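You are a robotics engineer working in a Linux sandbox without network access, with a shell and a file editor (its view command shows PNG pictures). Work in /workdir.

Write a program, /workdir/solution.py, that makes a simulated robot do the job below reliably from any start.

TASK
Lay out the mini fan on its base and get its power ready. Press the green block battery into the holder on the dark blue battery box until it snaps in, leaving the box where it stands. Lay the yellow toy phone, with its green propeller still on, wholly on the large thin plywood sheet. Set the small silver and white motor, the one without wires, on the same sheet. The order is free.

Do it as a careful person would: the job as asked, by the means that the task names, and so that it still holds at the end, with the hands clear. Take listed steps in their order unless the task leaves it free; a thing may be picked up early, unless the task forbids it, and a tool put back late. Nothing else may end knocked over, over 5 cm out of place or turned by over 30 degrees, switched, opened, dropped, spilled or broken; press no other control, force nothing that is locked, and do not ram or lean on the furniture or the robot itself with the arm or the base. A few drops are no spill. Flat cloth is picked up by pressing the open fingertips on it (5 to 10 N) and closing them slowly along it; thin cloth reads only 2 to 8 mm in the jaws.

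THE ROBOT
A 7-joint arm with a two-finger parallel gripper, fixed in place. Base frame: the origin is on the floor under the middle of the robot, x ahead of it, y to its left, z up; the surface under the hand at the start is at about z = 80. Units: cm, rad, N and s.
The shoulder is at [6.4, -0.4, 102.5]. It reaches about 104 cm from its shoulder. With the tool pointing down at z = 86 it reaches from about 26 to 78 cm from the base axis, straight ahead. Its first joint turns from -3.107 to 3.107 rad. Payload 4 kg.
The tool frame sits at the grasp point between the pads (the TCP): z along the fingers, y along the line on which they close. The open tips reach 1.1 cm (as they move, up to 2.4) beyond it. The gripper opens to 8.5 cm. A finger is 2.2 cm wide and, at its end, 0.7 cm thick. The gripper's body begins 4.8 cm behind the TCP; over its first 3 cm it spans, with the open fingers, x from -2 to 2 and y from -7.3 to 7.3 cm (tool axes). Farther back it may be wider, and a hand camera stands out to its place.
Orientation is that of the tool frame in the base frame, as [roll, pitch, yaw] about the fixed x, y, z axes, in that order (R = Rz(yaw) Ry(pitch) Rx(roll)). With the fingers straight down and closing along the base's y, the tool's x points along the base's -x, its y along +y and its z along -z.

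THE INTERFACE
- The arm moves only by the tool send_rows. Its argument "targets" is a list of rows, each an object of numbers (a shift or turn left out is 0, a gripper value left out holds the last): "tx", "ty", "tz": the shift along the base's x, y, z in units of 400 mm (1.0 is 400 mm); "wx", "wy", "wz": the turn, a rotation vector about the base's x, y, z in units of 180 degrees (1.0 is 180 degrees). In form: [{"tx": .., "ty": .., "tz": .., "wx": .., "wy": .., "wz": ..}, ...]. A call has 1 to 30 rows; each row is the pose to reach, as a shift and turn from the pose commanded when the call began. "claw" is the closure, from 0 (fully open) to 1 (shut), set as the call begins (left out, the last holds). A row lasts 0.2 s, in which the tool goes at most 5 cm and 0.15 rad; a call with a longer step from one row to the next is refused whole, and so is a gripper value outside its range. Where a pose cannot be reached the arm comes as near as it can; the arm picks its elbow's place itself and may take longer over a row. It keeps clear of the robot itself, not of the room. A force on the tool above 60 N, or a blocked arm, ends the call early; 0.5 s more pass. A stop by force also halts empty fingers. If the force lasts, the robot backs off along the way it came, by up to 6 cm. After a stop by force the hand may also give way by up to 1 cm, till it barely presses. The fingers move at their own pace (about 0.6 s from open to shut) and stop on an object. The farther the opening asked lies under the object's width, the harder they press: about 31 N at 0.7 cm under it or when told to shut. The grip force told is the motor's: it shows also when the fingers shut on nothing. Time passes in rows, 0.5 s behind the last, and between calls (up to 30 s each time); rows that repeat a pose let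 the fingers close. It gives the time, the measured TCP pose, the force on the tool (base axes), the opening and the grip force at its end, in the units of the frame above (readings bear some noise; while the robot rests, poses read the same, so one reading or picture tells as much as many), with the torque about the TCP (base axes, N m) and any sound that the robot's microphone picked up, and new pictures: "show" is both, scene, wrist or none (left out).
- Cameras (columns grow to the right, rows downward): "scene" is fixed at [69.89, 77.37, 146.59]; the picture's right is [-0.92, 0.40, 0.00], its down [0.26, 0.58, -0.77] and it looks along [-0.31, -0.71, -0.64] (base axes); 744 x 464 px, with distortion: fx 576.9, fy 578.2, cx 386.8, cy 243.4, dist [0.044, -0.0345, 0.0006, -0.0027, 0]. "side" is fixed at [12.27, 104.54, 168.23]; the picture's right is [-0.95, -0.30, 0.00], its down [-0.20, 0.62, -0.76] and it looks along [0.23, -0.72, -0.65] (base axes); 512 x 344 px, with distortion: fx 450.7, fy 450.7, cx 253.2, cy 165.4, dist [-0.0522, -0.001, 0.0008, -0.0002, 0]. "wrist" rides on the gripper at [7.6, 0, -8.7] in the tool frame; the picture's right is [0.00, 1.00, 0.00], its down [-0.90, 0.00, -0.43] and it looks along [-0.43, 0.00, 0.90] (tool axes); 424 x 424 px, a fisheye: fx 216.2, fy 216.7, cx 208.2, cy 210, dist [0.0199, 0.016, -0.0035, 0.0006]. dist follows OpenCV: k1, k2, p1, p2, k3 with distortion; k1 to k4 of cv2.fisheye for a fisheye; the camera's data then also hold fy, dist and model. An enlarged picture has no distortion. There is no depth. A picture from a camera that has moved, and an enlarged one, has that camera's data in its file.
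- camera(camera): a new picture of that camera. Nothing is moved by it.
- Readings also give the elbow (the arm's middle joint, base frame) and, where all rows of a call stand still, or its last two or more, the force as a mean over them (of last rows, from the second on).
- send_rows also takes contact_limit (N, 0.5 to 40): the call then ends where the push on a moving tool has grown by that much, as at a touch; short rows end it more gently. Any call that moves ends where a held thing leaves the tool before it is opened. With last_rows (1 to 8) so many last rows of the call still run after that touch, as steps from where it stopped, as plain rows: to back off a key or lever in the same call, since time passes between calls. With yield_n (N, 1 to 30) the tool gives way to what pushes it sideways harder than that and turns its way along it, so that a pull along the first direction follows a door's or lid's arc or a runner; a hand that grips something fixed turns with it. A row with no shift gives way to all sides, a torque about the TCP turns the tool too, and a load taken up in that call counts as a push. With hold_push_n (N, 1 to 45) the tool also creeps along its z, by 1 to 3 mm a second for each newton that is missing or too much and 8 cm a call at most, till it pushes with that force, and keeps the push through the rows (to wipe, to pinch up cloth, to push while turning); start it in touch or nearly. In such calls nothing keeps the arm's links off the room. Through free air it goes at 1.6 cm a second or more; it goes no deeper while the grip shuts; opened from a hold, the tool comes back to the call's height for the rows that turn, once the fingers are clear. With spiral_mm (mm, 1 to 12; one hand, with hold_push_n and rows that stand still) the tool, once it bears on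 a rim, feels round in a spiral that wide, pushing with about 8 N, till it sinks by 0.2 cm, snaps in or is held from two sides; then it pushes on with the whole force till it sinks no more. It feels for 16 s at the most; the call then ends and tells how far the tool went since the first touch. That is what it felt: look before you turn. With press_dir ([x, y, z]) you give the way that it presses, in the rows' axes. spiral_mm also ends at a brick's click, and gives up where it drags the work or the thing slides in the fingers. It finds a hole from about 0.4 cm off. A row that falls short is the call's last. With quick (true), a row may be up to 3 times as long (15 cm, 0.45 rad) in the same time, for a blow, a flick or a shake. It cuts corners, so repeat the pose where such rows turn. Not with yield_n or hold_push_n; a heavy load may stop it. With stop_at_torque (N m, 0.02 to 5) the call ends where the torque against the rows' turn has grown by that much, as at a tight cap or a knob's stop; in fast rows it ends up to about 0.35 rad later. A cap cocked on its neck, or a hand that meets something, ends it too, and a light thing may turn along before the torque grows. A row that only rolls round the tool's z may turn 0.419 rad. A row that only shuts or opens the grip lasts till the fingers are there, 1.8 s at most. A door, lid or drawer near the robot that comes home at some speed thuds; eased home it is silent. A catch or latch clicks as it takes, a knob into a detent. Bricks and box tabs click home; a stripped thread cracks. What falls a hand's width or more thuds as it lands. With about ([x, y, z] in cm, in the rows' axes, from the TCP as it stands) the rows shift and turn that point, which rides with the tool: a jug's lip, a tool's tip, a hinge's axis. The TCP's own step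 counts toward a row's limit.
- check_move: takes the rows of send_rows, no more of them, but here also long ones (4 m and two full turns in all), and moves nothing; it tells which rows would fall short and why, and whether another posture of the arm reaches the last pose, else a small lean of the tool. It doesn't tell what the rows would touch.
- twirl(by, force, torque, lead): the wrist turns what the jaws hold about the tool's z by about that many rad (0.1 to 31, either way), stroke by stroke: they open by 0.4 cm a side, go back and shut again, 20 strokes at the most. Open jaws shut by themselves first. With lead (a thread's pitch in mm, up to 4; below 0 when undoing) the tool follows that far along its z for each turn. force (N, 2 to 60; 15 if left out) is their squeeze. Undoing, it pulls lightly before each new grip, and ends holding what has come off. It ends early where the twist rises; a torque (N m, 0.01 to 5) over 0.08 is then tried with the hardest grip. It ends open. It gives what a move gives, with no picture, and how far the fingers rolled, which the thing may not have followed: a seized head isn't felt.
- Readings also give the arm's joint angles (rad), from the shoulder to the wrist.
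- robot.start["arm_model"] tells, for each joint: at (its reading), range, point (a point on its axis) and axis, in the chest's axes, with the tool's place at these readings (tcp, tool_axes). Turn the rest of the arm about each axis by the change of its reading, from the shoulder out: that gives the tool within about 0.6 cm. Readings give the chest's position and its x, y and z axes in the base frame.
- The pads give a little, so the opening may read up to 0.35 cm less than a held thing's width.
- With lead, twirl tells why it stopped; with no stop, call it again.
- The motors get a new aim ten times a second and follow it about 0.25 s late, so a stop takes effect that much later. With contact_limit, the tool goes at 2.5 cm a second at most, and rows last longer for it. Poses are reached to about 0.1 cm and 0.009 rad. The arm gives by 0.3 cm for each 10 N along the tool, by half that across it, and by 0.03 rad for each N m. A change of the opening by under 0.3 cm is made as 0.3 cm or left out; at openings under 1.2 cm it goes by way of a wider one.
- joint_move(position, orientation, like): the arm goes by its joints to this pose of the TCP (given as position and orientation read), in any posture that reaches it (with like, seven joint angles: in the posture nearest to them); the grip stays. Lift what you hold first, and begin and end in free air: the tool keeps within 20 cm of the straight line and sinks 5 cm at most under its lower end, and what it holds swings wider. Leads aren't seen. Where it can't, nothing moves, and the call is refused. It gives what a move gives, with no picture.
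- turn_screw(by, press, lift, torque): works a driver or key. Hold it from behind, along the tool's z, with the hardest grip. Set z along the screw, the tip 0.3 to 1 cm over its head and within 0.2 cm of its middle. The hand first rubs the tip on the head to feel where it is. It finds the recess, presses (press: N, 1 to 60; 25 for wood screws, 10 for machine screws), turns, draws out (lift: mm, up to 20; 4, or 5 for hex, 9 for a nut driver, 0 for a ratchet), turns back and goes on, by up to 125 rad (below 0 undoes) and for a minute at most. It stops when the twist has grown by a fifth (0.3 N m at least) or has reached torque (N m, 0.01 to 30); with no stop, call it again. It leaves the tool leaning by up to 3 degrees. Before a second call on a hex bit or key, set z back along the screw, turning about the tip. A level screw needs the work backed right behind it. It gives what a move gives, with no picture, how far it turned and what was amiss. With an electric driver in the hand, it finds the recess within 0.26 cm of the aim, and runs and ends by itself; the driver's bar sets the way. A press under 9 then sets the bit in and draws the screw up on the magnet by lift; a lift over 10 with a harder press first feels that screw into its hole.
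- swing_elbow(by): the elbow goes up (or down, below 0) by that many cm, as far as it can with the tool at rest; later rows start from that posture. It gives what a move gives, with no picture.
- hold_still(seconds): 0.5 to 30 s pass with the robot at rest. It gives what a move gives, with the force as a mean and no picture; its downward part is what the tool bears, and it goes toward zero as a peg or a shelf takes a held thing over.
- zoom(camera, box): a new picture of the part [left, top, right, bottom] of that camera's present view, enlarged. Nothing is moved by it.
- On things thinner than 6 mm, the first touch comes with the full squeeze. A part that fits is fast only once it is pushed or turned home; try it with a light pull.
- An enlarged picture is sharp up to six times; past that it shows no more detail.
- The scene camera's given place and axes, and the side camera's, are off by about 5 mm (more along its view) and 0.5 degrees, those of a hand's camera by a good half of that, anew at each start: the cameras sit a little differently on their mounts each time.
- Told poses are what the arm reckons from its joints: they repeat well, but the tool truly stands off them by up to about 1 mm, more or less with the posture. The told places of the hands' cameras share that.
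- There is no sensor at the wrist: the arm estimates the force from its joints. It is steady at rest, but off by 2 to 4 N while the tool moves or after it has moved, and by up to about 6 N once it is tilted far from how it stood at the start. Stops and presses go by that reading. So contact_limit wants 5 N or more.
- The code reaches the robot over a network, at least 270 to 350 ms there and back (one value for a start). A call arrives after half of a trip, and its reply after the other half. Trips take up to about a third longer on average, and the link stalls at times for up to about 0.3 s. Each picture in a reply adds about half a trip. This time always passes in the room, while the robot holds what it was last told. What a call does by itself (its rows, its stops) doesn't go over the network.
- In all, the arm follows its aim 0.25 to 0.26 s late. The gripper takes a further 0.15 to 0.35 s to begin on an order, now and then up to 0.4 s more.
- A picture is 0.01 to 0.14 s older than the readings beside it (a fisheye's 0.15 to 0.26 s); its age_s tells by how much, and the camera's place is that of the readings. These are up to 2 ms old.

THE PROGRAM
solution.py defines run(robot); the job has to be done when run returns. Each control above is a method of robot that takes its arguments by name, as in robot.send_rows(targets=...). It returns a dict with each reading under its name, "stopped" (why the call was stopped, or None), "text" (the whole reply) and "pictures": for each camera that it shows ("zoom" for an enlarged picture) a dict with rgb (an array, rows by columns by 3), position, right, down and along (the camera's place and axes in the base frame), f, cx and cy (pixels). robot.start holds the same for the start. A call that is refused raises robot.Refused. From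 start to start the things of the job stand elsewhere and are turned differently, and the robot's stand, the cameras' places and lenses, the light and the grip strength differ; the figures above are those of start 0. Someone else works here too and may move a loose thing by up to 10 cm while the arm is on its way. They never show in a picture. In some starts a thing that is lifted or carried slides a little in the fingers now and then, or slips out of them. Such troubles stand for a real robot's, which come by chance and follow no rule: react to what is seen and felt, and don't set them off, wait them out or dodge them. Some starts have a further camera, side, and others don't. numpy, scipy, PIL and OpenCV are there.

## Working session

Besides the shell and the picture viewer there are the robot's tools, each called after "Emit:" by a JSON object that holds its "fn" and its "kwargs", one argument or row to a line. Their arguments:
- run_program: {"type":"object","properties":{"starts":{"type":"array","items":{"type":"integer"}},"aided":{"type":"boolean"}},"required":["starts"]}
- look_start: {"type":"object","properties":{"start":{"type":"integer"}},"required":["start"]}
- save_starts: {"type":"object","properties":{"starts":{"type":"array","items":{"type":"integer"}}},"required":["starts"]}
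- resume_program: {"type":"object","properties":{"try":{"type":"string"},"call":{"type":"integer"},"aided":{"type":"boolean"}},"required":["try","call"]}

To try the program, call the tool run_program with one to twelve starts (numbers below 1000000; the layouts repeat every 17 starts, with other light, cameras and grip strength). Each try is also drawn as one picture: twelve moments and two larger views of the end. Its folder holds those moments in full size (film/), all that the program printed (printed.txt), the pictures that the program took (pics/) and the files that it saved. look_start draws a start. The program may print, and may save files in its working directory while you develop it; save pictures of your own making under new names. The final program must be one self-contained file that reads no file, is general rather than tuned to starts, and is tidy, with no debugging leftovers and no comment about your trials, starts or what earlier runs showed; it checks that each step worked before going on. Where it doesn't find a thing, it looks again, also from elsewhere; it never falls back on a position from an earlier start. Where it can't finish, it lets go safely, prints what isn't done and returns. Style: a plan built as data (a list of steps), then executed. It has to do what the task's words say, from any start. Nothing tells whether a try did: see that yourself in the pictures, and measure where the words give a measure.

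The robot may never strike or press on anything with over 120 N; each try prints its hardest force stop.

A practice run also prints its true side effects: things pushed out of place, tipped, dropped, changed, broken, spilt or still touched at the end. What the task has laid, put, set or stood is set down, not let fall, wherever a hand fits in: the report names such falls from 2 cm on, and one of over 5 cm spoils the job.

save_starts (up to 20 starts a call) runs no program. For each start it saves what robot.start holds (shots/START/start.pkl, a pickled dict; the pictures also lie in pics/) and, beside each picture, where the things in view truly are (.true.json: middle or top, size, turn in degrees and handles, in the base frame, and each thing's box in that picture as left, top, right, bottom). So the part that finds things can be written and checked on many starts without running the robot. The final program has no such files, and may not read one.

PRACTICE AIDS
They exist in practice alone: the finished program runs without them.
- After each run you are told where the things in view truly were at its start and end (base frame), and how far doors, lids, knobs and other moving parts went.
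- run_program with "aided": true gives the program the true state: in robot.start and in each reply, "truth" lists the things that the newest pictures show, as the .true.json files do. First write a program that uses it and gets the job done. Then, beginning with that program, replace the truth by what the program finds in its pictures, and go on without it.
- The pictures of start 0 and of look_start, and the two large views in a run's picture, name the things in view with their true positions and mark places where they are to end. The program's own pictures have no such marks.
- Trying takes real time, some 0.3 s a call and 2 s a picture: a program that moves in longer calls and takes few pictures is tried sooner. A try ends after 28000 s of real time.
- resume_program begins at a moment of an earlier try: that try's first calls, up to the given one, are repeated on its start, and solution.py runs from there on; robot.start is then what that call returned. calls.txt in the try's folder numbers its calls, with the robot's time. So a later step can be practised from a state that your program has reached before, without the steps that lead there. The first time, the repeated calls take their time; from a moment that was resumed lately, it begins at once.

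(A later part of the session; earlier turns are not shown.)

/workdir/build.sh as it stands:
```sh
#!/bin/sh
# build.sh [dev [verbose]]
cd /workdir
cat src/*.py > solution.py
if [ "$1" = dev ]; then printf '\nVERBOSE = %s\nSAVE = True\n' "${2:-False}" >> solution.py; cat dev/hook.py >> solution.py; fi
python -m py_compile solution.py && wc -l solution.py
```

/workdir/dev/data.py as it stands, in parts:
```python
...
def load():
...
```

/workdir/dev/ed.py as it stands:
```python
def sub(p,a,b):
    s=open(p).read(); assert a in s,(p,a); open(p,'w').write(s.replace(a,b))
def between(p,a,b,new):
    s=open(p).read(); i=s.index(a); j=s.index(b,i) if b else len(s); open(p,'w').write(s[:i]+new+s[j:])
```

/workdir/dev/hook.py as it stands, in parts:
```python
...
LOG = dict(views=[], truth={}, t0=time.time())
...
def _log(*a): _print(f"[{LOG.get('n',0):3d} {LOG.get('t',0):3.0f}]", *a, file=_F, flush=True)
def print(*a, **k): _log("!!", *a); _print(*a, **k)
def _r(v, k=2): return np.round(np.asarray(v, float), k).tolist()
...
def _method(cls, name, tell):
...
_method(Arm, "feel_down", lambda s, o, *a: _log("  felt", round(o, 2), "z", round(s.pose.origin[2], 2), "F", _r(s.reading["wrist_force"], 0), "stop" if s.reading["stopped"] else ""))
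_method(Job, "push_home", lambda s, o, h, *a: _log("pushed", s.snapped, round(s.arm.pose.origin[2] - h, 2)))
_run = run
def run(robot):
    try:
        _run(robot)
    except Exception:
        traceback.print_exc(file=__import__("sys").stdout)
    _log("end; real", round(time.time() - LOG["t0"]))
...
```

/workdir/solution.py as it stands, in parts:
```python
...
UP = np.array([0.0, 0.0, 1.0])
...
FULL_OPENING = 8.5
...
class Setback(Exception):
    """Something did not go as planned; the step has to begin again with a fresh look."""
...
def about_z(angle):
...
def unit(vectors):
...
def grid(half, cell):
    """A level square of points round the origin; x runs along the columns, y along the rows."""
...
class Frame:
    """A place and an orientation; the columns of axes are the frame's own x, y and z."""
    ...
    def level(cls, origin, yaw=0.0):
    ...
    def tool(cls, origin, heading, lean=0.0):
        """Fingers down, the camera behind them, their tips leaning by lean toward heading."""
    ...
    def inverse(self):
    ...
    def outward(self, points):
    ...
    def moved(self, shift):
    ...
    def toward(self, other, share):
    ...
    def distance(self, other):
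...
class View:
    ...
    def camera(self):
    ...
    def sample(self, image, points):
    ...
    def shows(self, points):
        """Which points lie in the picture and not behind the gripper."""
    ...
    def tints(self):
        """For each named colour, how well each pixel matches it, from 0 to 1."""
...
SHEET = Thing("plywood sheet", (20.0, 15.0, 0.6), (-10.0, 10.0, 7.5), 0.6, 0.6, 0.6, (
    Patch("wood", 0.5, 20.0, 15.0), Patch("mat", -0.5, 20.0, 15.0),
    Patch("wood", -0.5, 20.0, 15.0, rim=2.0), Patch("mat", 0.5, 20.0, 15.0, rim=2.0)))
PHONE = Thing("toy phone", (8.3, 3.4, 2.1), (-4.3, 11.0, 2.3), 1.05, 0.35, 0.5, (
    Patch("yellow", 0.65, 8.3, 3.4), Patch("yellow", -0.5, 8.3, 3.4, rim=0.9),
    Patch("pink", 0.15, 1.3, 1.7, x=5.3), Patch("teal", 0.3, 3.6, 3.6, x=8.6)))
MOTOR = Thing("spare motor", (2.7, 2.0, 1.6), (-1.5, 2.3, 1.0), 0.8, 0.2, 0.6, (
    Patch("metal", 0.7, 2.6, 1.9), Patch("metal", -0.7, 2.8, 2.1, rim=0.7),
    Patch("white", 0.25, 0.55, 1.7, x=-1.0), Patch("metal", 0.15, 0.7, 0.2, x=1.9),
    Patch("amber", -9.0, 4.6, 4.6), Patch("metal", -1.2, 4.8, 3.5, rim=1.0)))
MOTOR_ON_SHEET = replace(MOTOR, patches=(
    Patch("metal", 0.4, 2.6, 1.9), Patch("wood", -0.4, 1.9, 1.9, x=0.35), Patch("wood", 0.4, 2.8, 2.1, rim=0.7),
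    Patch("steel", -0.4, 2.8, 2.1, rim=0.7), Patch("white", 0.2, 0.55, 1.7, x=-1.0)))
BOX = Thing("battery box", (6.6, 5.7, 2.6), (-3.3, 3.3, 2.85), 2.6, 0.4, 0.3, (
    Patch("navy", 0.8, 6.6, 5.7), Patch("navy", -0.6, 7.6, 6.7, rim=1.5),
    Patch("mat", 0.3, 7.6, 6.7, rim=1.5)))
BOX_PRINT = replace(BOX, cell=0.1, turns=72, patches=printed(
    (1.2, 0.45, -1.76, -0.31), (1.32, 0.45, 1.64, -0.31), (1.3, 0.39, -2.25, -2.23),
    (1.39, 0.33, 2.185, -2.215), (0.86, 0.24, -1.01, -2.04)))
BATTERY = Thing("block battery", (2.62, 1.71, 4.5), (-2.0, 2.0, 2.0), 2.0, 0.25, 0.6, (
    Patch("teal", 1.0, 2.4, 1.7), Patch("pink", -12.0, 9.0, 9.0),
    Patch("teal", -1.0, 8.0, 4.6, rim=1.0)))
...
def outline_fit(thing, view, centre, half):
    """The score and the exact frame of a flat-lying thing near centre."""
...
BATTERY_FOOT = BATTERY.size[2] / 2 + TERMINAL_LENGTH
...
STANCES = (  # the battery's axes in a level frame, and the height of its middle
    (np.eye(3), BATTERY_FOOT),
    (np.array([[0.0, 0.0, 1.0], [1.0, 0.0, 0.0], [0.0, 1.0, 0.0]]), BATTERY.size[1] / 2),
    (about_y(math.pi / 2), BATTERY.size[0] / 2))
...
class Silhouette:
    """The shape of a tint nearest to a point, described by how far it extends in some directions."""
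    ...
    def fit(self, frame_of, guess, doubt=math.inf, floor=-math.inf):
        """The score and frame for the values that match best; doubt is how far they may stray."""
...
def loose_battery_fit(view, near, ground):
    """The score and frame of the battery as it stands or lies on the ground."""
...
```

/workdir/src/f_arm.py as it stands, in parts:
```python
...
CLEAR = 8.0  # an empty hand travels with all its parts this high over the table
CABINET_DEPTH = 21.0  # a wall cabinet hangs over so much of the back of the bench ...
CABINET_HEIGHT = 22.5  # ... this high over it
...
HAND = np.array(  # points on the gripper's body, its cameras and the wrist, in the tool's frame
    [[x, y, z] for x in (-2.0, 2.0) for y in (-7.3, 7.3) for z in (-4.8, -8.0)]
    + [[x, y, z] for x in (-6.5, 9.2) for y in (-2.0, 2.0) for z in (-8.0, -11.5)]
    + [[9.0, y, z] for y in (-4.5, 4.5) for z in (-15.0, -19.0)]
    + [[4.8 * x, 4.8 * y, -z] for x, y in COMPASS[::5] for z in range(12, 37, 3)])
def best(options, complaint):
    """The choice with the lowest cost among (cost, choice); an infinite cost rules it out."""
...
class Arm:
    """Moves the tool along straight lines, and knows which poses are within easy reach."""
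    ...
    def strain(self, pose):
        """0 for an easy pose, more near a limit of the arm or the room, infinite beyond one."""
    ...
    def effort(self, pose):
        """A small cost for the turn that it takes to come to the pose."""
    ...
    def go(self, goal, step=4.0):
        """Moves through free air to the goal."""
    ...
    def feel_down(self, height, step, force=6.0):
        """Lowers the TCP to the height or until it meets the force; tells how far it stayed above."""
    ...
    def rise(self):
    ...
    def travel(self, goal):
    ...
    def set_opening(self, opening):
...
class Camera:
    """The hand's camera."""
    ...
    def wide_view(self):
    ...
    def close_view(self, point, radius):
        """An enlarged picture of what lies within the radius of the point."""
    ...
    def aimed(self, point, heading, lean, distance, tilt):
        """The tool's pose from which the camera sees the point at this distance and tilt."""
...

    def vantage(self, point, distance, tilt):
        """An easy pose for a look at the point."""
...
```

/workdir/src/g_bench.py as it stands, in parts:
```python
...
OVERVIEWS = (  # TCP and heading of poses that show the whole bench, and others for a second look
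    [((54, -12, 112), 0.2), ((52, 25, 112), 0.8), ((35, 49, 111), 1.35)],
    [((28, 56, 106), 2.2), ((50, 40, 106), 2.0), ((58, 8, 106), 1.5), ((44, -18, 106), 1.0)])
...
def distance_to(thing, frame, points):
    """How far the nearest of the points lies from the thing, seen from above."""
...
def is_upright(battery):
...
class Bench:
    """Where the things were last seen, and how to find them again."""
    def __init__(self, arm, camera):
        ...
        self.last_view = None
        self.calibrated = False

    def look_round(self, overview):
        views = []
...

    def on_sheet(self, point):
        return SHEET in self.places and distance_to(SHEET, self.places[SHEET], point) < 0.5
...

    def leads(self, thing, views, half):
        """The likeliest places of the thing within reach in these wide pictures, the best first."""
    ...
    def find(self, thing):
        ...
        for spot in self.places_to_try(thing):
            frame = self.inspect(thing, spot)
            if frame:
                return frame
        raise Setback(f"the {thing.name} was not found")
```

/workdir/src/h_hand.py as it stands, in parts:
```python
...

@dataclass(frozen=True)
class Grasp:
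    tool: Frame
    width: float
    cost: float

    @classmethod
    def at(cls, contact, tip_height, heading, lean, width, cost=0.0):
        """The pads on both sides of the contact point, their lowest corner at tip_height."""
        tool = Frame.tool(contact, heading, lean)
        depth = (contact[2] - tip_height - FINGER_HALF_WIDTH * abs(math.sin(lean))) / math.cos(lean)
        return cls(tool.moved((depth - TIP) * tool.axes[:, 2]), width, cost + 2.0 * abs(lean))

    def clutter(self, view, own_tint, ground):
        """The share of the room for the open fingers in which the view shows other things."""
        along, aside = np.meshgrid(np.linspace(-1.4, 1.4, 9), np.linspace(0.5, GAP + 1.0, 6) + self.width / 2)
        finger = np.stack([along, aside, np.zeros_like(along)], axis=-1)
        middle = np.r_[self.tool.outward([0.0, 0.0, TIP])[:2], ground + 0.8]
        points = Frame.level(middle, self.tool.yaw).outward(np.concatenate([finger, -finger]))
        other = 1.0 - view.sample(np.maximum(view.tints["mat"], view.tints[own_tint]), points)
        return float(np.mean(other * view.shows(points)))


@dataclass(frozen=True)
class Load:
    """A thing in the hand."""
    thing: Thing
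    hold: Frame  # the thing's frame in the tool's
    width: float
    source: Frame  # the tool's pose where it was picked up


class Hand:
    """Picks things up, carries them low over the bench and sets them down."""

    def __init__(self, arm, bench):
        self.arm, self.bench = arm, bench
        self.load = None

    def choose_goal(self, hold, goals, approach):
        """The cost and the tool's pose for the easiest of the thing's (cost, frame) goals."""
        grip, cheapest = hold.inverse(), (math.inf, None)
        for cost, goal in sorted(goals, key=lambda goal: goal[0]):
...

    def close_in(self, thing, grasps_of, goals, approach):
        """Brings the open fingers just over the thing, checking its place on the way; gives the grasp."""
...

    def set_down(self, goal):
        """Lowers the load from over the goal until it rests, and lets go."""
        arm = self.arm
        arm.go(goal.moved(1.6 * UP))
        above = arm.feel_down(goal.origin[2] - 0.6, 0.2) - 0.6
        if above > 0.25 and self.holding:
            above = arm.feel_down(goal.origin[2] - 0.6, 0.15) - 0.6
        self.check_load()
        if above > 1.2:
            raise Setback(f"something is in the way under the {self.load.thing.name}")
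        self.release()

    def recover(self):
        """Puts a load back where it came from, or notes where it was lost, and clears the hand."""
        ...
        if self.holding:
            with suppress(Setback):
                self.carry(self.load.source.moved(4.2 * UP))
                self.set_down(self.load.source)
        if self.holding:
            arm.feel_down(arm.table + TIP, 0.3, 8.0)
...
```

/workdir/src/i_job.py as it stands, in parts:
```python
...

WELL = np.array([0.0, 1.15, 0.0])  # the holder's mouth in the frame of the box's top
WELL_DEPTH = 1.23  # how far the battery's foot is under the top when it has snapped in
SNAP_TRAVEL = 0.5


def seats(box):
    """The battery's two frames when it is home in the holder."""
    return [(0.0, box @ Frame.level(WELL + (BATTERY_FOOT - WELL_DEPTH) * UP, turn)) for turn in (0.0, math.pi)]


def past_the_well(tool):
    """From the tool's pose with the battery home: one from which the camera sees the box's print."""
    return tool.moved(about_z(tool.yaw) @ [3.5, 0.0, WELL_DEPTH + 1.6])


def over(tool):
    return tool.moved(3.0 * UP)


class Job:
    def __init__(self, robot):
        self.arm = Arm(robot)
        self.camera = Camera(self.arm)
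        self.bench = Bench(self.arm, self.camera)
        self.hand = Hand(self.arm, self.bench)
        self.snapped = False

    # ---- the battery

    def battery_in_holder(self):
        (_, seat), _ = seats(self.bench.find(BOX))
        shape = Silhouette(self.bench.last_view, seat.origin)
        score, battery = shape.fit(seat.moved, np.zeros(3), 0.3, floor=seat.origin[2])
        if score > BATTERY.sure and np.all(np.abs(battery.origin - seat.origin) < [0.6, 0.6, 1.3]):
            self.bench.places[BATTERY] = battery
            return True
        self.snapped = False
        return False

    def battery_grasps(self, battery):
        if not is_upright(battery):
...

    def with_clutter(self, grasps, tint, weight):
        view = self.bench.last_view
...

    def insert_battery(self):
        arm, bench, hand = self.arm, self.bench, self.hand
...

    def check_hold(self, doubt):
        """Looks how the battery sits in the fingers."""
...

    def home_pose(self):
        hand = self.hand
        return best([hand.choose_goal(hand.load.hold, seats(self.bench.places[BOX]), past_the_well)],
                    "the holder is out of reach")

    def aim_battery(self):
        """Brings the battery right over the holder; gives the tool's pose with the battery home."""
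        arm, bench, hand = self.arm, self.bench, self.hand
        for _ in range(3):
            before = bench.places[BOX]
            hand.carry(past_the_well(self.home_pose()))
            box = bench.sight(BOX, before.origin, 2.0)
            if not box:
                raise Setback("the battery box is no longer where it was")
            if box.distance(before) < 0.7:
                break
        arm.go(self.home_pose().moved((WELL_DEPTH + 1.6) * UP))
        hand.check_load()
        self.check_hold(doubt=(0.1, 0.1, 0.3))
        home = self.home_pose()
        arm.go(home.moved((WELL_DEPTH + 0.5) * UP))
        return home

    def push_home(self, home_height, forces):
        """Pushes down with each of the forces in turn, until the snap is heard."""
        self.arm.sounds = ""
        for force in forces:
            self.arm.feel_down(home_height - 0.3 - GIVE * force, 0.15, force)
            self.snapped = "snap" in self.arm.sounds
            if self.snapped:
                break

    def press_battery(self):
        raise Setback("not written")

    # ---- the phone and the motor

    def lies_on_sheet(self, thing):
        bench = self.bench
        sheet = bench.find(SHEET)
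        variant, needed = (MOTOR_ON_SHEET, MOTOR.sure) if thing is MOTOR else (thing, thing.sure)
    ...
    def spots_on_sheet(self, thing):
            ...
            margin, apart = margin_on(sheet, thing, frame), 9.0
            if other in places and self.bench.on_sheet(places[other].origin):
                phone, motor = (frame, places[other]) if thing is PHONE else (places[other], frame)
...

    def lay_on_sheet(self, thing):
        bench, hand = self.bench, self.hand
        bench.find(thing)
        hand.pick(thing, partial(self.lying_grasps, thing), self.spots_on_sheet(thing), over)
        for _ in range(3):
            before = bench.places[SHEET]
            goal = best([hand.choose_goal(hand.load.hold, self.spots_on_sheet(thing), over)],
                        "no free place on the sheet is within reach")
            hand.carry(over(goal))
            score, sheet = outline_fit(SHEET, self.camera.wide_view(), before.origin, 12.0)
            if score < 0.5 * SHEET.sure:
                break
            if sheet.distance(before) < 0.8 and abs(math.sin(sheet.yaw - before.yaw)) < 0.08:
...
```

View /workdir/start0/pics/000_side.png

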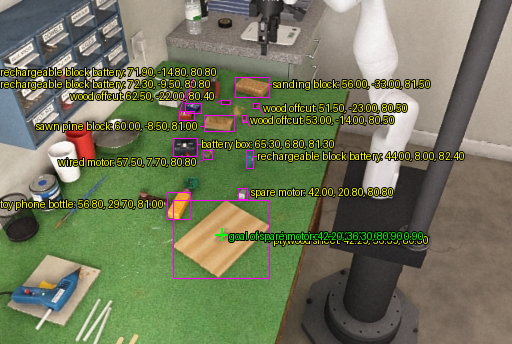

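```bash
cd /workdir && python - <<'EOF'
import sys; sys.path.insert(0,'dev')
from ed import *
p='src/f_arm.py'
sub(p,'CABINET_DEPTH = 21.0','CABINET_DEPTH = 17.0')
between(p,'    def vantage(self',None,'''    def vantage(self, point, distance, tilt, from_elsewhere):
        """An easy pose for a look at the point, if asked from another side than the present one."""
        arm = self.arm
        options = []
        for turn in np.linspace(0.0, math.tau, 16, endpoint=False):
            for lean in (0.0, 0.15, 0.3, 0.5, 0.7, -0.2):
                pose = self.aimed(point, arm.pose.yaw + turn, lean, distance, tilt + 0.7 * lean)
                same_side = from_elsewhere and math.cos(turn) > 0.2
                options.append((arm.strain(pose) + arm.effort(pose) + abs(lean) + same_side, pose))
        return best(options, "there is no pose from which to look")
''')
p='src/g_bench.py'
between(p,'    def on_sheet(self','    def leads(self','''    def crowding(self, tool):
        """A cost for those parts of a slanting hand that hang low over other things."""
        parts = tool.outward(HAND)
        low = parts[parts[:, 2] < self.arm.table + 5.5] * [1.0, 1.0, 0.0] + self.arm.table * UP
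        if not len(low):
            return 0.0
        return 12.0 * float(np.mean(~self.bare_mat(low[:, None] + grid(2.0, 1.0).reshape(-1, 3))))

    def is_over(self, thing, point, within=0.5):
        return thing in self.places and distance_to(thing, self.places[thing], point) < within

    def sight(self, thing, near, half=3.0):
        """Looks for the thing near a point from where the hand is; gives its frame or None."""
        table = self.arm.table
        ground = table + SHEET.size[2] * (thing is not SHEET and self.is_over(SHEET, near))
        near = np.r_[near[:2], ground + thing.level]
        view = self.last_view = self.camera.close_view(near, thing.radius + half)
        if thing is BATTERY:
            grounds = [ground] + [table + BOX.size[2]] * self.is_over(BOX, near, half)
            fits = [loose_battery_fit(view, near, height) for height in grounds]
        elif thing is MOTOR and self.is_over(SHEET, near, 1.5):
            fits = [outline_fit(look, view, near, half) for look in (MOTOR, MOTOR_ON_SHEET)]
        else:
            fits = [outline_fit(BOX_PRINT if thing is BOX else thing, view, near, half)]
        score, frame = max(fits, key=lambda fit: fit[0])
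        known = thing in self.places and self.places[thing].distance(frame) < 1.0
        self.missed = score < thing.sure * (0.7 if known else 1.0)
        if self.missed:
            return None
        self.places[thing] = frame
        return frame

    def inspect(self, thing, near):
        """Goes for a close look at the point; gives the thing's frame or None."""
        tilt = 0.4 if thing is BATTERY else 0.15 + 0.15 * self.missed
        self.arm.travel(self.camera.vantage(near, 16.0 + 1.1 * thing.radius, tilt, self.missed))
        return self.sight(thing, near)

''')
sub(p,'''        self.calibrated = False

''','''        self.missed = False  # whether the last look failed
        self.calibrated = False

''')
sub(p,'''            frame = self.inspect(thing, spot)
            if frame:
                return frame
''','''            with suppress(Setback):
                if self.inspect(thing, spot):
                    return self.places[thing]
''')
p='src/h_hand.py'
between(p,'    def choose_goal(self','    def close_in(self','''    def difficulty(self, tool, approach):
        """The cost of bringing the tool to a pose by way of the approach's pose."""
        arm = self.arm
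        cost = arm.strain(tool) + arm.strain(approach(tool)) + arm.effort(tool)
        return cost + self.bench.crowding(tool) if cost < math.inf else cost

    def choose_goal(self, hold, goals, approach):
        """The cost and the tool's pose for the easiest of the thing's (cost, frame) goals."""
        grip, cheapest = hold.inverse(), (math.inf, None)
        for cost, goal in sorted(goals, key=lambda goal: goal[0]):
            if cost >= cheapest[0]:
                break
            cost += self.difficulty(goal @ grip, approach)
            if cost < cheapest[0]:
                cheapest = (cost, goal @ grip)
        return cheapest

    def goal(self, goals, approach):
        """The tool's pose with the load at the easiest of its goals."""
        return best([self.choose_goal(self.load.hold, goals, approach)],
                    f"no place for the {self.load.thing.name} is within reach")

    def choose_grasp(self, frame, grasps, goals, approach):
        options = [(grasp.cost + self.difficulty(grasp.tool, self.arm.cleared), grasp) for grasp in grasps]
        return best(((cost + self.choose_goal(grasp.tool.inverse() @ frame, goals, approach)[0], grasp)
                     for cost, grasp in options if cost < math.inf), "no grasp is within reach")

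''')
sub(p,'''        self.load = None
        arm.rise()

    def set_down''','''        self.load = None
        arm.rise()
        arm.set_opening(FULL_OPENING)

    def set_down''')
between(p,'    def set_down(self','    def recover(self','''    def set_down(self, goal):
        """Lowers the load from over the goal until it rests, and lets go."""
        arm = self.arm
        arm.go(goal.moved(SLIDE * UP))
        above = arm.feel_down(goal.origin[2] - 0.9, 0.2) - 0.9
        if above > 0.25 and self.holding:  # an early touch is only believed when it is felt again
            above = arm.feel_down(goal.origin[2] - 0.9, 0.15) - 0.9
        self.check_load()
        if above > SLIDE - 0.2:
            raise Setback(f"something is in the way under the {self.load.thing.name}")
        self.release()

''')
sub(p,'''LEANS =''','''SLIDE = 2.2  # how far a load may have slid down between the fingers
LEANS =''')
p='src/i_job.py'
between(p,'WELL = np','    def with_clutter','''WELL = np.array([0.0, 1.15, 0.0])  # the holder's mouth in the frame of the box's top
WELL_DEPTH = 1.23  # how far the battery's foot is under the top when it has snapped in
SNAP_TRAVEL = 0.5
HOVER = WELL_DEPTH + SLIDE


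def seats(box):
    """The battery's two frames when it is home in the holder."""
    return [(0.0, box @ Frame.level(WELL + (BATTERY_FOOT - WELL_DEPTH) * UP, turn)) for turn in (0.0, math.pi)]


def past_the_well(tool):
    """From the tool's pose with the battery home: one from which the camera sees the box's print."""
    return tool.moved(about_z(tool.yaw) @ [3.5, 0.0, HOVER])


def over(tool):
    return tool.moved(3.0 * UP)


class Job:
    def __init__(self, robot):
        self.arm = Arm(robot)
        self.camera = Camera(self.arm)
        self.bench = Bench(self.arm, self.camera)
        self.hand = Hand(self.arm, self.bench)
        self.snapped = False

    # ---- the battery

    def battery_in_holder(self):
        (_, seat), _ = seats(self.bench.find(BOX))
        shape = Silhouette(self.bench.last_view, seat.origin)
        score, battery = shape.fit(seat.moved, np.zeros(3), 0.3, floor=seat.origin[2])
        if score > BATTERY.sure and np.all(np.abs(battery.origin - seat.origin) < [0.6, 0.6, 1.3]):
            self.bench.places[BATTERY] = battery
            return True
        return self.snapped

    def upright_grasps(self, battery):
        foot = battery.origin[2] - BATTERY_FOOT
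        grasps = [Grasp.at(np.r_[battery.origin[:2], foot + 3.7], foot + 2.35, battery.yaw + quarter * math.pi / 2,
                           lean, BATTERY.size[(quarter + 1) % 2], 0.0 if quarter % 2 else 0.4)
                  for quarter in range(4) for lean in (*LEANS, -0.52, 0.52, 0.65)]
        return self.with_clutter(grasps, "teal", 2.0)

    def fallen_grasps(self, battery):
        """Grasps across the lying battery, straight or slanting toward its terminals."""
        heading = math.atan2(*-battery.axes[1::-1, 2])
        width, height = BATTERY.size[:2] if abs(battery.axes[2, 1]) > 0.7 else BATTERY.size[1::-1]
        grasps = [Grasp.at(battery.outward([0.0, 0.0, shift]), battery.origin[2] - height / 2 + 0.25,
                           heading + turn, lean, width, 0.2 * abs(shift - 0.5))
                  for turn, lean in ((0, 0.0), (0, 0.5), (0, 0.6), (math.pi, 0.0), (math.pi, -0.8), (math.pi, -0.95))
                  for shift in (0.5, 1.2, -0.3)]
        return self.with_clutter(grasps, "teal", 6.0)

''')
between(p,'    def insert_battery','    def check_hold','''    def stand_battery_up(self):
        """Stands the fallen battery on its terminals or, failing that, lays it where this is easier."""
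        hand, spot = self.hand, self.bench.free_spot(7.0)
        goals = [(cost, Frame(spot + height * UP, about_z(yaw) @ axes))
                 for cost, (axes, height) in zip((0.0, 6.0, 6.0), STANCES)
                 for yaw in np.linspace(0.0, math.tau, 16, endpoint=False)]
        hand.pick(BATTERY, self.fallen_grasps, goals, over)
        goal = hand.goal(goals, over)
        hand.carry(over(goal))
        hand.set_down(goal)

    def insert_battery(self):
        arm, bench, hand = self.arm, self.bench, self.hand
        if not is_upright(bench.find(BATTERY)):
            self.stand_battery_up()
            return
        hand.pick(BATTERY, self.upright_grasps, seats(bench.places[BOX]), past_the_well)
        self.check_hold(doubt=(0.5, 0.3, 0.01))
        home = self.aim_battery()
        self.push_down(home.origin[2], (7.0, 16.0, 28.0))
        hand.check_load()
        if not self.snapped and arm.pose.origin[2] > home.origin[2] + SNAP_TRAVEL + 0.3:
            raise Setback("the battery did not find the holder")
        hand.release(gap=0.4)

''')
between(p,'    def home_pose','    # ---- the phone','''    def home_pose(self):
        return self.hand.goal(seats(self.bench.places[BOX]), past_the_well)

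    def aim_battery(self):
        """Brings the battery right over the holder; gives the tool's pose with the battery home."""
        arm, bench, hand = self.arm, self.bench, self.hand
        for _ in range(3):
            before = bench.places[BOX]
            hand.carry(past_the_well(self.home_pose()))
            box = bench.sight(BOX, before.origin, 2.0)
            if not box:
                raise Setback("the battery box is no longer where it was")
            if box.distance(before) < 0.7:
                break
        self.check_hold(doubt=(0.1, 0.1, 0.8))
        arm.go(self.home_pose().moved((WELL_DEPTH + 1.6) * UP))
        hand.check_load()
        self.check_hold(doubt=(0.1, 0.1, 0.4))
        home = self.home_pose()
        arm.go(home.moved((WELL_DEPTH + 0.9) * UP))
        return home

    def push_down(self, home_height, forces):
        """Pushes down with each of the forces in turn, until the snap is heard."""
        self.arm.sounds = ""
        for force in forces:
            self.arm.feel_down(home_height - 0.3 - GIVE * force, 0.15, force)
            self.snapped = "snap" in self.arm.sounds
            if self.snapped:
                break

    def press_battery(self):
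        """Presses on the top of the battery in the holder with the shut fingertips."""
        arm = self.arm
        (_, seat), _ = seats(self.bench.find(BOX))
        top = seat.origin + BATTERY.size[2] / 2 * UP
        poses = [Grasp.at(top, top[2], seat.yaw + quarter * math.pi / 2, lean, 0.0).tool
                 for quarter in range(4) for lean in (0.0, 0.17, 0.35, 0.52)]
        home = best(((self.hand.difficulty(pose, over) + 2.0 * pose.lean, pose) for pose in poses),
                    "the battery's top is out of reach")
        arm.travel(over(home))
        arm.set_opening(0.0)
        arm.go(home.moved(1.8 * UP))
        self.push_down(home.origin[2], (7.0, 20.0, 32.0, 40.0))
        above = arm.pose.origin[2] - home.origin[2]
        self.snapped = self.snapped or abs(above) < SNAP_TRAVEL / 2
        arm.shift(3.0 * UP)
        arm.set_opening(FULL_OPENING)

''')
sub(p,'self.bench.on_sheet(places[other].origin)','self.bench.is_over(SHEET, places[other].origin)')
between(p,'    def lay_on_sheet','\n\n# ----','''    def lay_on_sheet(self, thing):
        bench, hand = self.bench, self.hand
        bench.find(thing)
        spots = self.spots_on_sheet(thing)
        hand.pick(thing, partial(self.lying_grasps, thing), spots, over)
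        goal = hand.goal(spots, over)
        hand.carry(over(goal))
        view, points = self.camera.wide_view(), bench.places[SHEET].outward(grid(6.5, 0.5) * [1.4, 1.0, 1.0])
        if np.mean(view.sample(view.tints["mat"], points) * view.shows(points)) > 0.06:
            raise Setback("the sheet is no longer where it was")
        hand.set_down(goal)
''')
between(p,'@dataclass(frozen=True)\nclass Step',None,'''@dataclass(frozen=True)
class Step:
    name: str
    is_done: Callable
    do: Callable
    needs: str = ""  # the name of an earlier step without which this one makes no sense


PLAN = [
    Step("survey the bench and calibrate the camera",
         lambda job: job.bench.calibrated, lambda job: job.bench.survey()),
    Step("put the battery into the holder", Job.battery_in_holder, Job.insert_battery),
    Step("press the battery until it snaps in", lambda job: job.snapped, Job.press_battery,
         needs="put the battery into the holder"),
    Step("lay the phone on the sheet",
         lambda job: job.lies_on_sheet(PHONE), lambda job: job.lay_on_sheet(PHONE)),
    Step("set the motor on the sheet",
         lambda job: job.lies_on_sheet(MOTOR), lambda job: job.lay_on_sheet(MOTOR)),
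]
ATTEMPTS = 6


def carry_out(step, job):
    """Does the step until its check holds, or the attempts are used up; tells whether it holds."""
    for attempt in range(ATTEMPTS + 1):
        try:
            if step.is_done(job):
                return True
            if attempt < ATTEMPTS:
                step.do(job)
        except Setback as setback:
            print(f"Setback in '{step.name}': {setback}")
            with suppress(Setback):
                job.hand.recover()
    return False


def run(robot):
    job = Job(robot)
    for _ in range(2):  # the second pass makes sure that the later steps have undone nothing
        undone = []
        for step in PLAN:
            if step.needs in undone or not carry_out(step, job):
                undone.append(step.name)
    with suppress(Setback):
        job.arm.travel(Frame.tool(*OVERVIEWS[0][1]))
    for name in undone:
        print(f"Not done: {name}")
''')
p='dev/hook.py'
sub(p,'"push_home"','"push_down"')
sub(p,'_run = run\n','''_method(Job, "battery_in_holder", lambda s, o: _log("in holder", o))
_method(Silhouette, "fit", lambda s, o, f, g, *a: a == (0.3,) and _log("  seat fit", round(o[0], 2), _r(o[1].origin - f(g).origin)))
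_method(Hand, "goal", lambda s, o, *a: _log("goal", _r(o.origin), "head", round(o.yaw, 2), "lean", round(o.lean, 2)))
import os
_TEST = globals().get("TEST", "")
if "drop" in _TEST:
    _carry = Hand.carry
    def carry(self, goal):
        if self.load.thing is BATTERY and not LOG.get("dropped"):
            LOG["dropped"] = True
            rng = np.random.default_rng(int(1000 * abs(self.bench.places[BOX].origin[0])) + SEED)
            share = rng.uniform(0.0, 1.0); p = self.arm.pose
            self.arm.go(p.moved((goal.origin[2] - p.origin[2]) * UP), 2.5)
            p = self.arm.pose.toward(goal, share)
            self.arm.go(Frame(p.origin, Rotation.from_rotvec(0.25 * unit(np.r_[rng.normal(size=2), 0])).as_matrix() @ p.axes), 2.5)
            _log("DROP at", round(share, 2)); self.arm.set_opening(5.0); self.check_load()
        _carry(self, goal)
    Hand.carry = carry
if "soft" in _TEST:
    _push = Job.push_down
    def push_down(self, h, forces):
        _push(self, h, forces[:1] if self.hand.load else forces)
    Job.push_down = push_down
if "only" in _TEST: del PLAN[3:]
if "stop" in _TEST:
    class Stop(Exception): pass
    def _stop(self):
        for _ in range(2): self.bench.missed = True; self.bench.inspect(BATTERY, self.bench.places[BATTERY].origin)
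        raise Stop()
    Job.stand_battery_up = _stop
_run = run
''')
open('build.sh','w').write('''#!/bin/sh
# build.sh [dev [verbose [test [seed]]]]
cd /workdir
cat src/*.py > solution.py
if [ "$1" = dev ]; then printf '\\nVERBOSE = %s\\nSAVE = True\\nTEST = "%s"\\nSEED = %s\\n' "${2:-False}" "$3" "${4:-0}" >> solution.py; cat dev/hook.py >> solution.py; fi
python -m py_compile solution.py && wc -l solution.py
''')
EOF
./build.sh dev False "drop only stop"
```

```text
1348 solution.py
```

Emit:
{"fn": "run_program", "kwargs": {
  "starts": [3,4,9,11],
  "aided": true
}}

```text
start 3: the program ran to its end; ended at 70 s after 32 calls; force stops 0; side effects: battery is still touched; picture: runs/011_start3/film.png
truly, at the start (base frame, cm): battery box middle [73.9, 3.6, 81.3], turned 119.0 degrees; toy phone bottle middle [61.8, 29.7, 81.0], turned 87.0 degrees; plywood sheet middle [46.9, 55.5, 80.3], turned -17.0 degrees; spare motor middle [47.0, 20.8, 80.8], turned -90.0 degrees; rechargeable block battery middle [49.0, 8.0, 82.4], turned -90.0 degrees; ringed propeller middle [61.9, 21.6, 81.6], turned -90.0 degrees; stalked bottle cap middle [62.1, 23.6, 81.0], turned 89.0 degrees; wired motor middle [62.5, 7.7, 80.8], turned 90.0 degrees; white motor lead middle [61.4, 4.7, 80.9]
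truly, at the end (base frame, cm): battery box middle [73.9, 3.6, 81.3], turned 119.0 degrees; toy phone bottle middle [61.8, 29.7, 81.0], turned 87.0 degrees; plywood sheet middle [46.9, 55.5, 80.3], turned -17.0 degrees; spare motor middle [47.0, 20.8, 80.8], turned -90.0 degrees; rechargeable block battery middle [49.0, 8.0, 82.4], turned -90.0 degrees; white motor lead middle [61.4, 4.7, 80.9]; white motor lead end middle [60.2, 2.1, 80.1], turned 26.0 degrees; wired motor middle [62.5, 7.7, 80.8], turned 90.0 degrees; wired motor shaft middle [62.5, 9.5, 80.7], turned to 0.0 degrees (shut 0.0, open 360.0); blue motor lead middle [63.3, 4.4, 80.9]; blue motor lead end middle [64.2, 1.3, 80.1], turned 174.0 degrees; ringed propeller middle [61.9, 21.6, 81.6], turned -90.0 degrees; pinwheel pin middle [61.9, 21.6, 81.6], turned to 0.0 degrees (shut 0.0, open 360.0); stalked bottle cap middle [62.1, 23.6, 81.0], turned 89.0 degrees; sawn pine block middle [65.0, -8.5, 81.0], turned 5.0 degrees; wood offcut middle [58.0, -14.0, 80.5], turned -75.0 degrees
truly, parts that move: battery box switch slides from 0 (shut) to 8 (open) mm: -0 at the start, -0 to -0 on the way, -0 at the end; red push-in terminal turns from 0 (shut) to 90 (open) degrees: -0 at the start, -0 to -0 on the way, -0 at the end; black push-in terminal turns from 0 (shut) to 90 (open) degrees: -0 at the start, -0 to -0 on the way, -0 at the end; white spare motor shaft turns from 0 (shut) to 360 (open) degrees: -0 at the start, -0 to -0 on the way, -0 at the end; wired motor shaft turns from 0 (shut) to 360 (open) degrees: 0 at the start, 0 to 0 on the way, 0 at the end; pinwheel pin turns from 0 (shut) to 360 (open) degrees: 0 at the start, 0 to 0 on the way, 0 at the end
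Traceback (most recent call last):
  File "solution.py", line 1344, in run
    _run(robot)
    ~~~~^^^^^^^
  File "solution.py", line 1244, in run
    if step.needs in undone or not carry_out(step, job):
                                   ~~~~~~~~~^^^^^^^^^^^
  File "solution.py", line 1231, in carry_out
    step.do(job)
    ~~~~~~~^^^^^
  File "solution.py", line 1079, in insert_battery
    self.check_hold(doubt=(0.5, 0.3, 0.01))
    ~~~~~~~~~~~~~~~^^^^^^^^^^^^^^^^^^^^^^^^
  File "solution.py", line 1091, in check_hold
    score, hold = held_battery_fit(view, load.hold, doubt)
                  ~~~~~~~~~~~~~~~~^^^^^^^^^^^^^^^^^^^^^^^^
  File "solution.py", line 1295, in g
    out = f(*a, **k); tell(out, *a)
  File "solution.py", line 411, in held_battery_fit
    score, battery = shape.fit(
                     ~~~~~~~~~^
  File "solution.py", line 1305, in g
    out = f(self, *a, **k); tell(self, out, *a); return out
                            ~~~~^^^^^^^^^^^^^^^
  File "solution.py", line 1312, in <lambda>
    _method(Silhouette, "fit", lambda s, o, f, g, *a: a == (0.3,) and _log("  seat fit", round(o[0], 2), _r(o[1].origin - f(g).origin)))
                                                      ^^^^^^^^^^^
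ValueError: The truth value of an array with more than one element is ambiguous. Use a.any() or a.all()

start 4: the program ran to its end; ended at 70 s after 32 calls; force stops 0; side effects: battery is still touched; picture: runs/011_start4/film.png
truly, at the start (base frame, cm): battery box middle [61.6, 6.9, 81.3], turned 130.0 degrees; toy phone bottle middle [51.8, 29.7, 81.0], turned 87.0 degrees; plywood sheet middle [26.3, 53.7, 80.3], turned -53.0 degrees; spare motor middle [37.0, 20.8, 80.8], turned -90.0 degrees; stalked bottle cap middle [52.1, 23.6, 81.0], turned 89.0 degrees; ringed propeller middle [51.9, 21.6, 81.6], turned -90.0 degrees; rechargeable block battery middle [39.0, 8.0, 82.4], turned -90.0 degrees; notched wooden stick middle [59.8, 29.9, 80.9], turned -90.0 degrees; wired motor middle [52.5, 7.7, 80.8], turned 90.0 degrees
truly, at the end (base frame, cm): battery box middle [61.6, 6.9, 81.3], turned 130.0 degrees; toy phone bottle middle [51.8, 29.7, 81.0], turned 87.0 degrees; plywood sheet middle [26.3, 53.7, 80.3], turned -53.0 degrees; spare motor middle [37.0, 20.8, 80.8], turned -90.0 degrees; rechargeable block battery middle [39.0, 8.0, 82.4], turned -90.0 degrees; white motor lead middle [51.4, 4.7, 80.9]; white motor lead end middle [50.2, 2.1, 80.1], turned 26.0 degrees; wired motor middle [52.5, 7.7, 80.8], turned 90.0 degrees; wired motor shaft middle [52.5, 9.5, 80.7], turned to 0.0 degrees (shut 0.0, open 360.0); blue motor lead middle [53.3, 4.4, 80.9]; blue motor lead end middle [54.2, 1.3, 80.1], turned 174.0 degrees; ringed propeller middle [51.9, 21.6, 81.6], turned -90.0 degrees; pinwheel pin middle [51.9, 21.6, 81.6], turned to 0.0 degrees (shut 0.0, open 360.0); stalked bottle cap middle [52.1, 23.6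, 81.0], turned 89.0 degrees; sawn pine block middle [55.0, -8.5, 81.0], turned 5.0 degrees; wood offcut middle [48.0, -14.0, 80.5], turned -75.0 degrees
truly, parts that move: middle second parts cabinet drawer slides from 0 (shut) to 125 (open) mm: 0 at the start, 0 to 0 on the way, 0 at the end; battery box switch slides from 0 (shut) to 8 (open) mm: -0 at the start, -0 to -0 on the way, -0 at the end; red push-in terminal turns from 0 (shut) to 90 (open) degrees: 0 at the start, 0 to 0 on the way, 0 at the end; black push-in terminal turns from 0 (shut) to 90 (open) degrees: 0 at the start, 0 to 0 on the way, 0 at the end; white spare motor shaft turns from 0 (shut) to 360 (open) degrees: -0 at the start, -0 to -0 on the way, -0 at the end; wired motor shaft turns from 0 (shut) to 360 (open) degrees: 0 at the start, 0 to 0 on the way, 0 at the end; pinwheel pin turns from 0 (shut) to 360 (open) degrees: 0 at the start, 0 to 0 on the way, 0 at the end
Traceback (most recent call last):
  File "solution.py", line 1344, in run
    _run(robot)
    ~~~~^^^^^^^
  File "solution.py", line 1244, in run
    if step.needs in undone or not carry_out(step, job):
                                   ~~~~~~~~~^^^^^^^^^^^
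  File "solution.py", line 1231, in carry_out
    step.do(job)
    ~~~~~~~^^^^^
  File "solution.py", line 1079, in insert_battery
    self.check_hold(doubt=(0.5, 0.3, 0.01))
    ~~~~~~~~~~~~~~~^^^^^^^^^^^^^^^^^^^^^^^^
  File "solution.py", line 1091, in check_hold
    score, hold = held_battery_fit(view, load.hold, doubt)
                  ~~~~~~~~~~~~~~~~^^^^^^^^^^^^^^^^^^^^^^^^
  File "solution.py", line 1295, in g
    out = f(*a, **k); tell(out, *a)
  File "solution.py", line 411, in held_battery_fit
    score, battery = shape.fit(
                     ~~~~~~~~~^
  File "solution.py", line 1305, in g
    out = f(self, *a, **k); tell(self, out, *a); return out
                            ~~~~^^^^^^^^^^^^^^^
  File "solution.py", line 1312, in <lambda>
    _method(Silhouette, "fit", lambda s, o, f, g, *a: a == (0.3,) and _log("  seat fit", round(o[0], 2), _r(o[1].origin - f(g).origin)))
                                                      ^^^^^^^^^^^
ValueError: The truth value of an array with more than one element is ambiguous. Use a.any() or a.all()

start 9: the program ran to its end; ended at 72 s after 32 calls; force stops 0; side effects: battery is still touched; picture: runs/011_start9/film.png
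truly, at the start (base frame, cm): battery box middle [72.7, 4.6, 81.3], turned 79.0 degrees; toy phone bottle middle [61.8, 34.7, 81.0], turned 87.0 degrees; plywood sheet middle [44.6, 44.8, 80.3], turned 29.0 degrees; spare motor middle [47.0, 25.8, 80.8], turned -90.0 degrees; rechargeable block battery middle [49.0, 13.0, 82.4], turned -90.0 degrees; white motor lead middle [61.4, 9.7, 80.9]; wired motor middle [62.5, 12.7, 80.8], turned 90.0 degrees; ringed propeller middle [61.9, 26.6, 81.6], turned -90.0 degrees; blue motor lead middle [63.3, 9.4, 80.9]; stalked bottle cap middle [62.1, 28.6, 81.0], turned 89.0 degrees; wood offcut middle [58.0, -9.0, 80.5], turned -75.0 degrees; sawn pine block middle [65.0, -3.5, 81.0], turned 5.0 degrees; battery box switch middle [74.0, 4.3, 83.0], slid to -0.0 (shut 0.0, open 0.8); notched wooden stick middle [69.8, 34.9, 80.9], turned -90.0 degrees; red push-in terminal middle [76.0, 4.8, 80.9], turned to -0.0 degrees (shut 0.0, open 90.0); black push-in terminal middle [75.6, 3.1, 80.9], turned to 0.0 degrees (shut 0.0, open 90.0)
truly, at the end (base frame, cm): battery box middle [72.7, 4.6, 81.3], turned 79.0 degrees; toy phone bottle middle [61.8, 34.7, 81.0], turned 87.0 degrees; plywood sheet middle [44.6, 44.8, 80.3], turned 29.0 degrees; spare motor middle [47.0, 25.8, 80.8], turned -90.0 degrees; rechargeable block battery middle [49.0, 13.1, 82.4], turned -90.0 degrees; white motor lead middle [61.4, 9.7, 80.9]; white motor lead end middle [60.2, 7.1, 80.1], turned 26.0 degrees; wired motor middle [62.5, 12.7, 80.8], turned 90.0 degrees; wired motor shaft middle [62.5, 14.5, 80.7], turned to 0.0 degrees (shut 0.0, open 360.0); blue motor lead middle [63.3, 9.4, 80.9]; blue motor lead end middle [64.2, 6.3,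 80.1], turned 174.0 degrees; ringed propeller middle [61.9, 26.6, 81.6], turned -90.0 degrees; pinwheel pin middle [61.9, 26.6, 81.6], turned to 0.0 degrees (shut 0.0, open 360.0); stalked bottle cap middle [62.1, 28.6, 81.0], turned 89.0 degrees; sawn pine block middle [65.0, -3.5, 81.0], turned 5.0 degrees; wood offcut middle [58.0, -9.0, 80.5], turned -75.0 degrees
truly, parts that move: battery box switch slides from 0 (shut) to 8 (open) mm: -0 at the start, -0 to -0 on the way, -0 at the end; red push-in terminal turns from 0 (shut) to 90 (open) degrees: -0 at the start, -0 to -0 on the way, -0 at the end; black push-in terminal turns from 0 (shut) to 90 (open) degrees: 0 at the start, 0 to 0 on the way, 0 at the end; wired motor shaft turns from 0 (shut) to 360 (open) degrees: 0 at the start, 0 to 0 on the way, 0 at the end; pinwheel pin turns from 0 (shut) to 360 (open) degrees: 0 at the start, 0 to 0 on the way, 0 at the end
Traceback (most recent call last):
  File "solution.py", line 1344, in run
    _run(robot)
    ~~~~^^^^^^^
  File "solution.py", line 1244, in run
    if step.needs in undone or not carry_out(step, job):
                                   ~~~~~~~~~^^^^^^^^^^^
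  File "solution.py", line 1231, in carry_out
    step.do(job)
    ~~~~~~~^^^^^
  File "solution.py", line 1079, in insert_battery
    self.check_hold(doubt=(0.5, 0.3, 0.01))
    ~~~~~~~~~~~~~~~^^^^^^^^^^^^^^^^^^^^^^^^
  File "solution.py", line 1091, in check_hold
    score, hold = held_battery_fit(view, load.hold, doubt)
                  ~~~~~~~~~~~~~~~~^^^^^^^^^^^^^^^^^^^^^^^^
  File "solution.py", line 1295, in g
    out = f(*a, **k); tell(out, *a)
  File "solution.py", line 411, in held_battery_fit
    score, battery = shape.fit(
                     ~~~~~~~~~^
  File "solution.py", line 1305, in g
    out = f(self, *a, **k); tell(self, out, *a); return out
                            ~~~~^^^^^^^^^^^^^^^
  File "solution.py", line 1312, in <lambda>
    _method(Silhouette, "fit", lambda s, o, f, g, *a: a == (0.3,) and _log("  seat fit", round(o[0], 2), _r(o[1].origin - f(g).origin)))
                                                      ^^^^^^^^^^^
ValueError: The truth value of an array with more than one element is ambiguous. Use a.any() or a.all()

start 11: the program ran to its end; ended at 70 s after 32 calls; force stops 0; side effects: battery is still touched; picture: runs/011_start11/film.png
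truly, at the start (base frame, cm): battery box middle [70.0, 0.1, 81.3], turned 10.0 degrees; toy phone bottle middle [61.8, 29.7, 81.0], turned 87.0 degrees; plywood sheet middle [45.2, 49.1, 80.3], turned -42.0 degrees; spare motor middle [47.0, 20.8, 80.8], turned -90.0 degrees; rechargeable block battery middle [49.0, 8.0, 82.4], turned -90.0 degrees; ringed propeller middle [61.9, 21.6, 81.6], turned -90.0 degrees; stalked bottle cap middle [62.1, 23.6, 81.0], turned 89.0 degrees; wired motor middle [62.5, 7.7, 80.8], turned 90.0 degrees
truly, at the end (base frame, cm): battery box middle [70.0, 0.1, 81.3], turned 10.0 degrees; toy phone bottle middle [61.8, 29.7, 81.0], turned 87.0 degrees; plywood sheet middle [45.2, 49.1, 80.3], turned -42.0 degrees; spare motor middle [47.0, 20.8, 80.8], turned -90.0 degrees; rechargeable block battery middle [49.0, 8.0, 82.4], turned -90.0 degrees; white motor lead middle [61.4, 4.7, 80.9]; white motor lead end middle [60.2, 2.1, 80.1], turned 26.0 degrees; wired motor middle [62.5, 7.7, 80.8], turned 90.0 degrees; wired motor shaft middle [62.5, 9.5, 80.7], turned to 0.0 degrees (shut 0.0, open 360.0); blue motor lead middle [63.3, 4.4, 80.9]; blue motor lead end middle [64.2, 1.3, 80.1], turned 174.0 degrees; ringed propeller middle [61.9, 21.6, 81.6], turned -90.0 degrees; pinwheel pin middle [61.9, 21.6, 81.6], turned to 0.0 degrees (shut 0.0, open 360.0); stalked bottle cap middle [62.1, 23.6, 81.0], turned 89.0 degrees; battery box switch middle [70.2, -1.2, 83.0], slid to -0.0 (shut 0.0, open 0.8); sawn pine block middle [65.0, -8.5, 81.0], turned 5.0 degrees
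truly, parts that move: battery box switch slides from 0 (shut) to 8 (open) mm: -0 at the start, -0 to -0 on the way, -0 at the end; black push-in terminal turns from 0 (shut) to 90 (open) degrees: -0 at the start, -0 to -0 on the way, -0 at the end; red push-in terminal turns from 0 (shut) to 90 (open) degrees: 0 at the start, 0 to 0 on the way, 0 at the end; middle second parts cabinet drawer slides from 0 (shut) to 125 (open) mm: 0 at the start, 0 to 0 on the way, 0 at the end; wired motor shaft turns from 0 (shut) to 360 (open) degrees: 0 at the start, 0 to 0 on the way, 0 at the end; pinwheel pin turns from 0 (shut) to 360 (open) degrees: 0 at the start, 0 to 0 on the way, 0 at the end
Traceback (most recent call last):
  File "solution.py", line 1344, in run
    _run(robot)
    ~~~~^^^^^^^
  File "solution.py", line 1244, in run
    if step.needs in undone or not carry_out(step, job):
                                   ~~~~~~~~~^^^^^^^^^^^
  File "solution.py", line 1231, in carry_out
    step.do(job)
    ~~~~~~~^^^^^
  File "solution.py", line 1079, in insert_battery
    self.check_hold(doubt=(0.5, 0.3, 0.01))
    ~~~~~~~~~~~~~~~^^^^^^^^^^^^^^^^^^^^^^^^
  File "solution.py", line 1091, in check_hold
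    score, hold = held_battery_fit(view, load.hold, doubt)
                  ~~~~~~~~~~~~~~~~^^^^^^^^^^^^^^^^^^^^^^^^
  File "solution.py", line 1295, in g
    out = f(*a, **k); tell(out, *a)
  File "solution.py", line 411, in held_battery_fit
    score, battery = shape.fit(
                     ~~~~~~~~~^
  File "solution.py", line 1305, in g
    out = f(self, *a, **k); tell(self, out, *a); return out
                            ~~~~^^^^^^^^^^^^^^^
  File "solution.py", line 1312, in <lambda>
    _method(Silhouette, "fit", lambda s, o, f, g, *a: a == (0.3,) and _log("  seat fit", round(o[0], 2), _r(o[1].origin - f(g).origin)))
                                                      ^^^^^^^^^^^
ValueError: The truth value of an array with more than one element is ambiguous. Use a.any() or a.all()
```

```bash
cd /workdir && python - <<'EOF'
import sys; sys.path.insert(0,'dev')
from ed import *
p='dev/hook.py'
sub(p,'a == (0.3,) and','a and np.ndim(a[0]) == 0 and')
sub(p,'''    except Exception:
        traceback.print_exc(file=__import__("sys").stdout)''','''    except Exception as e:
        _log(traceback.format_exc()); _print("EXC", repr(e))''')
EOF
./build.sh dev False "drop only stop"
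```

```text
1348 solution.py
```

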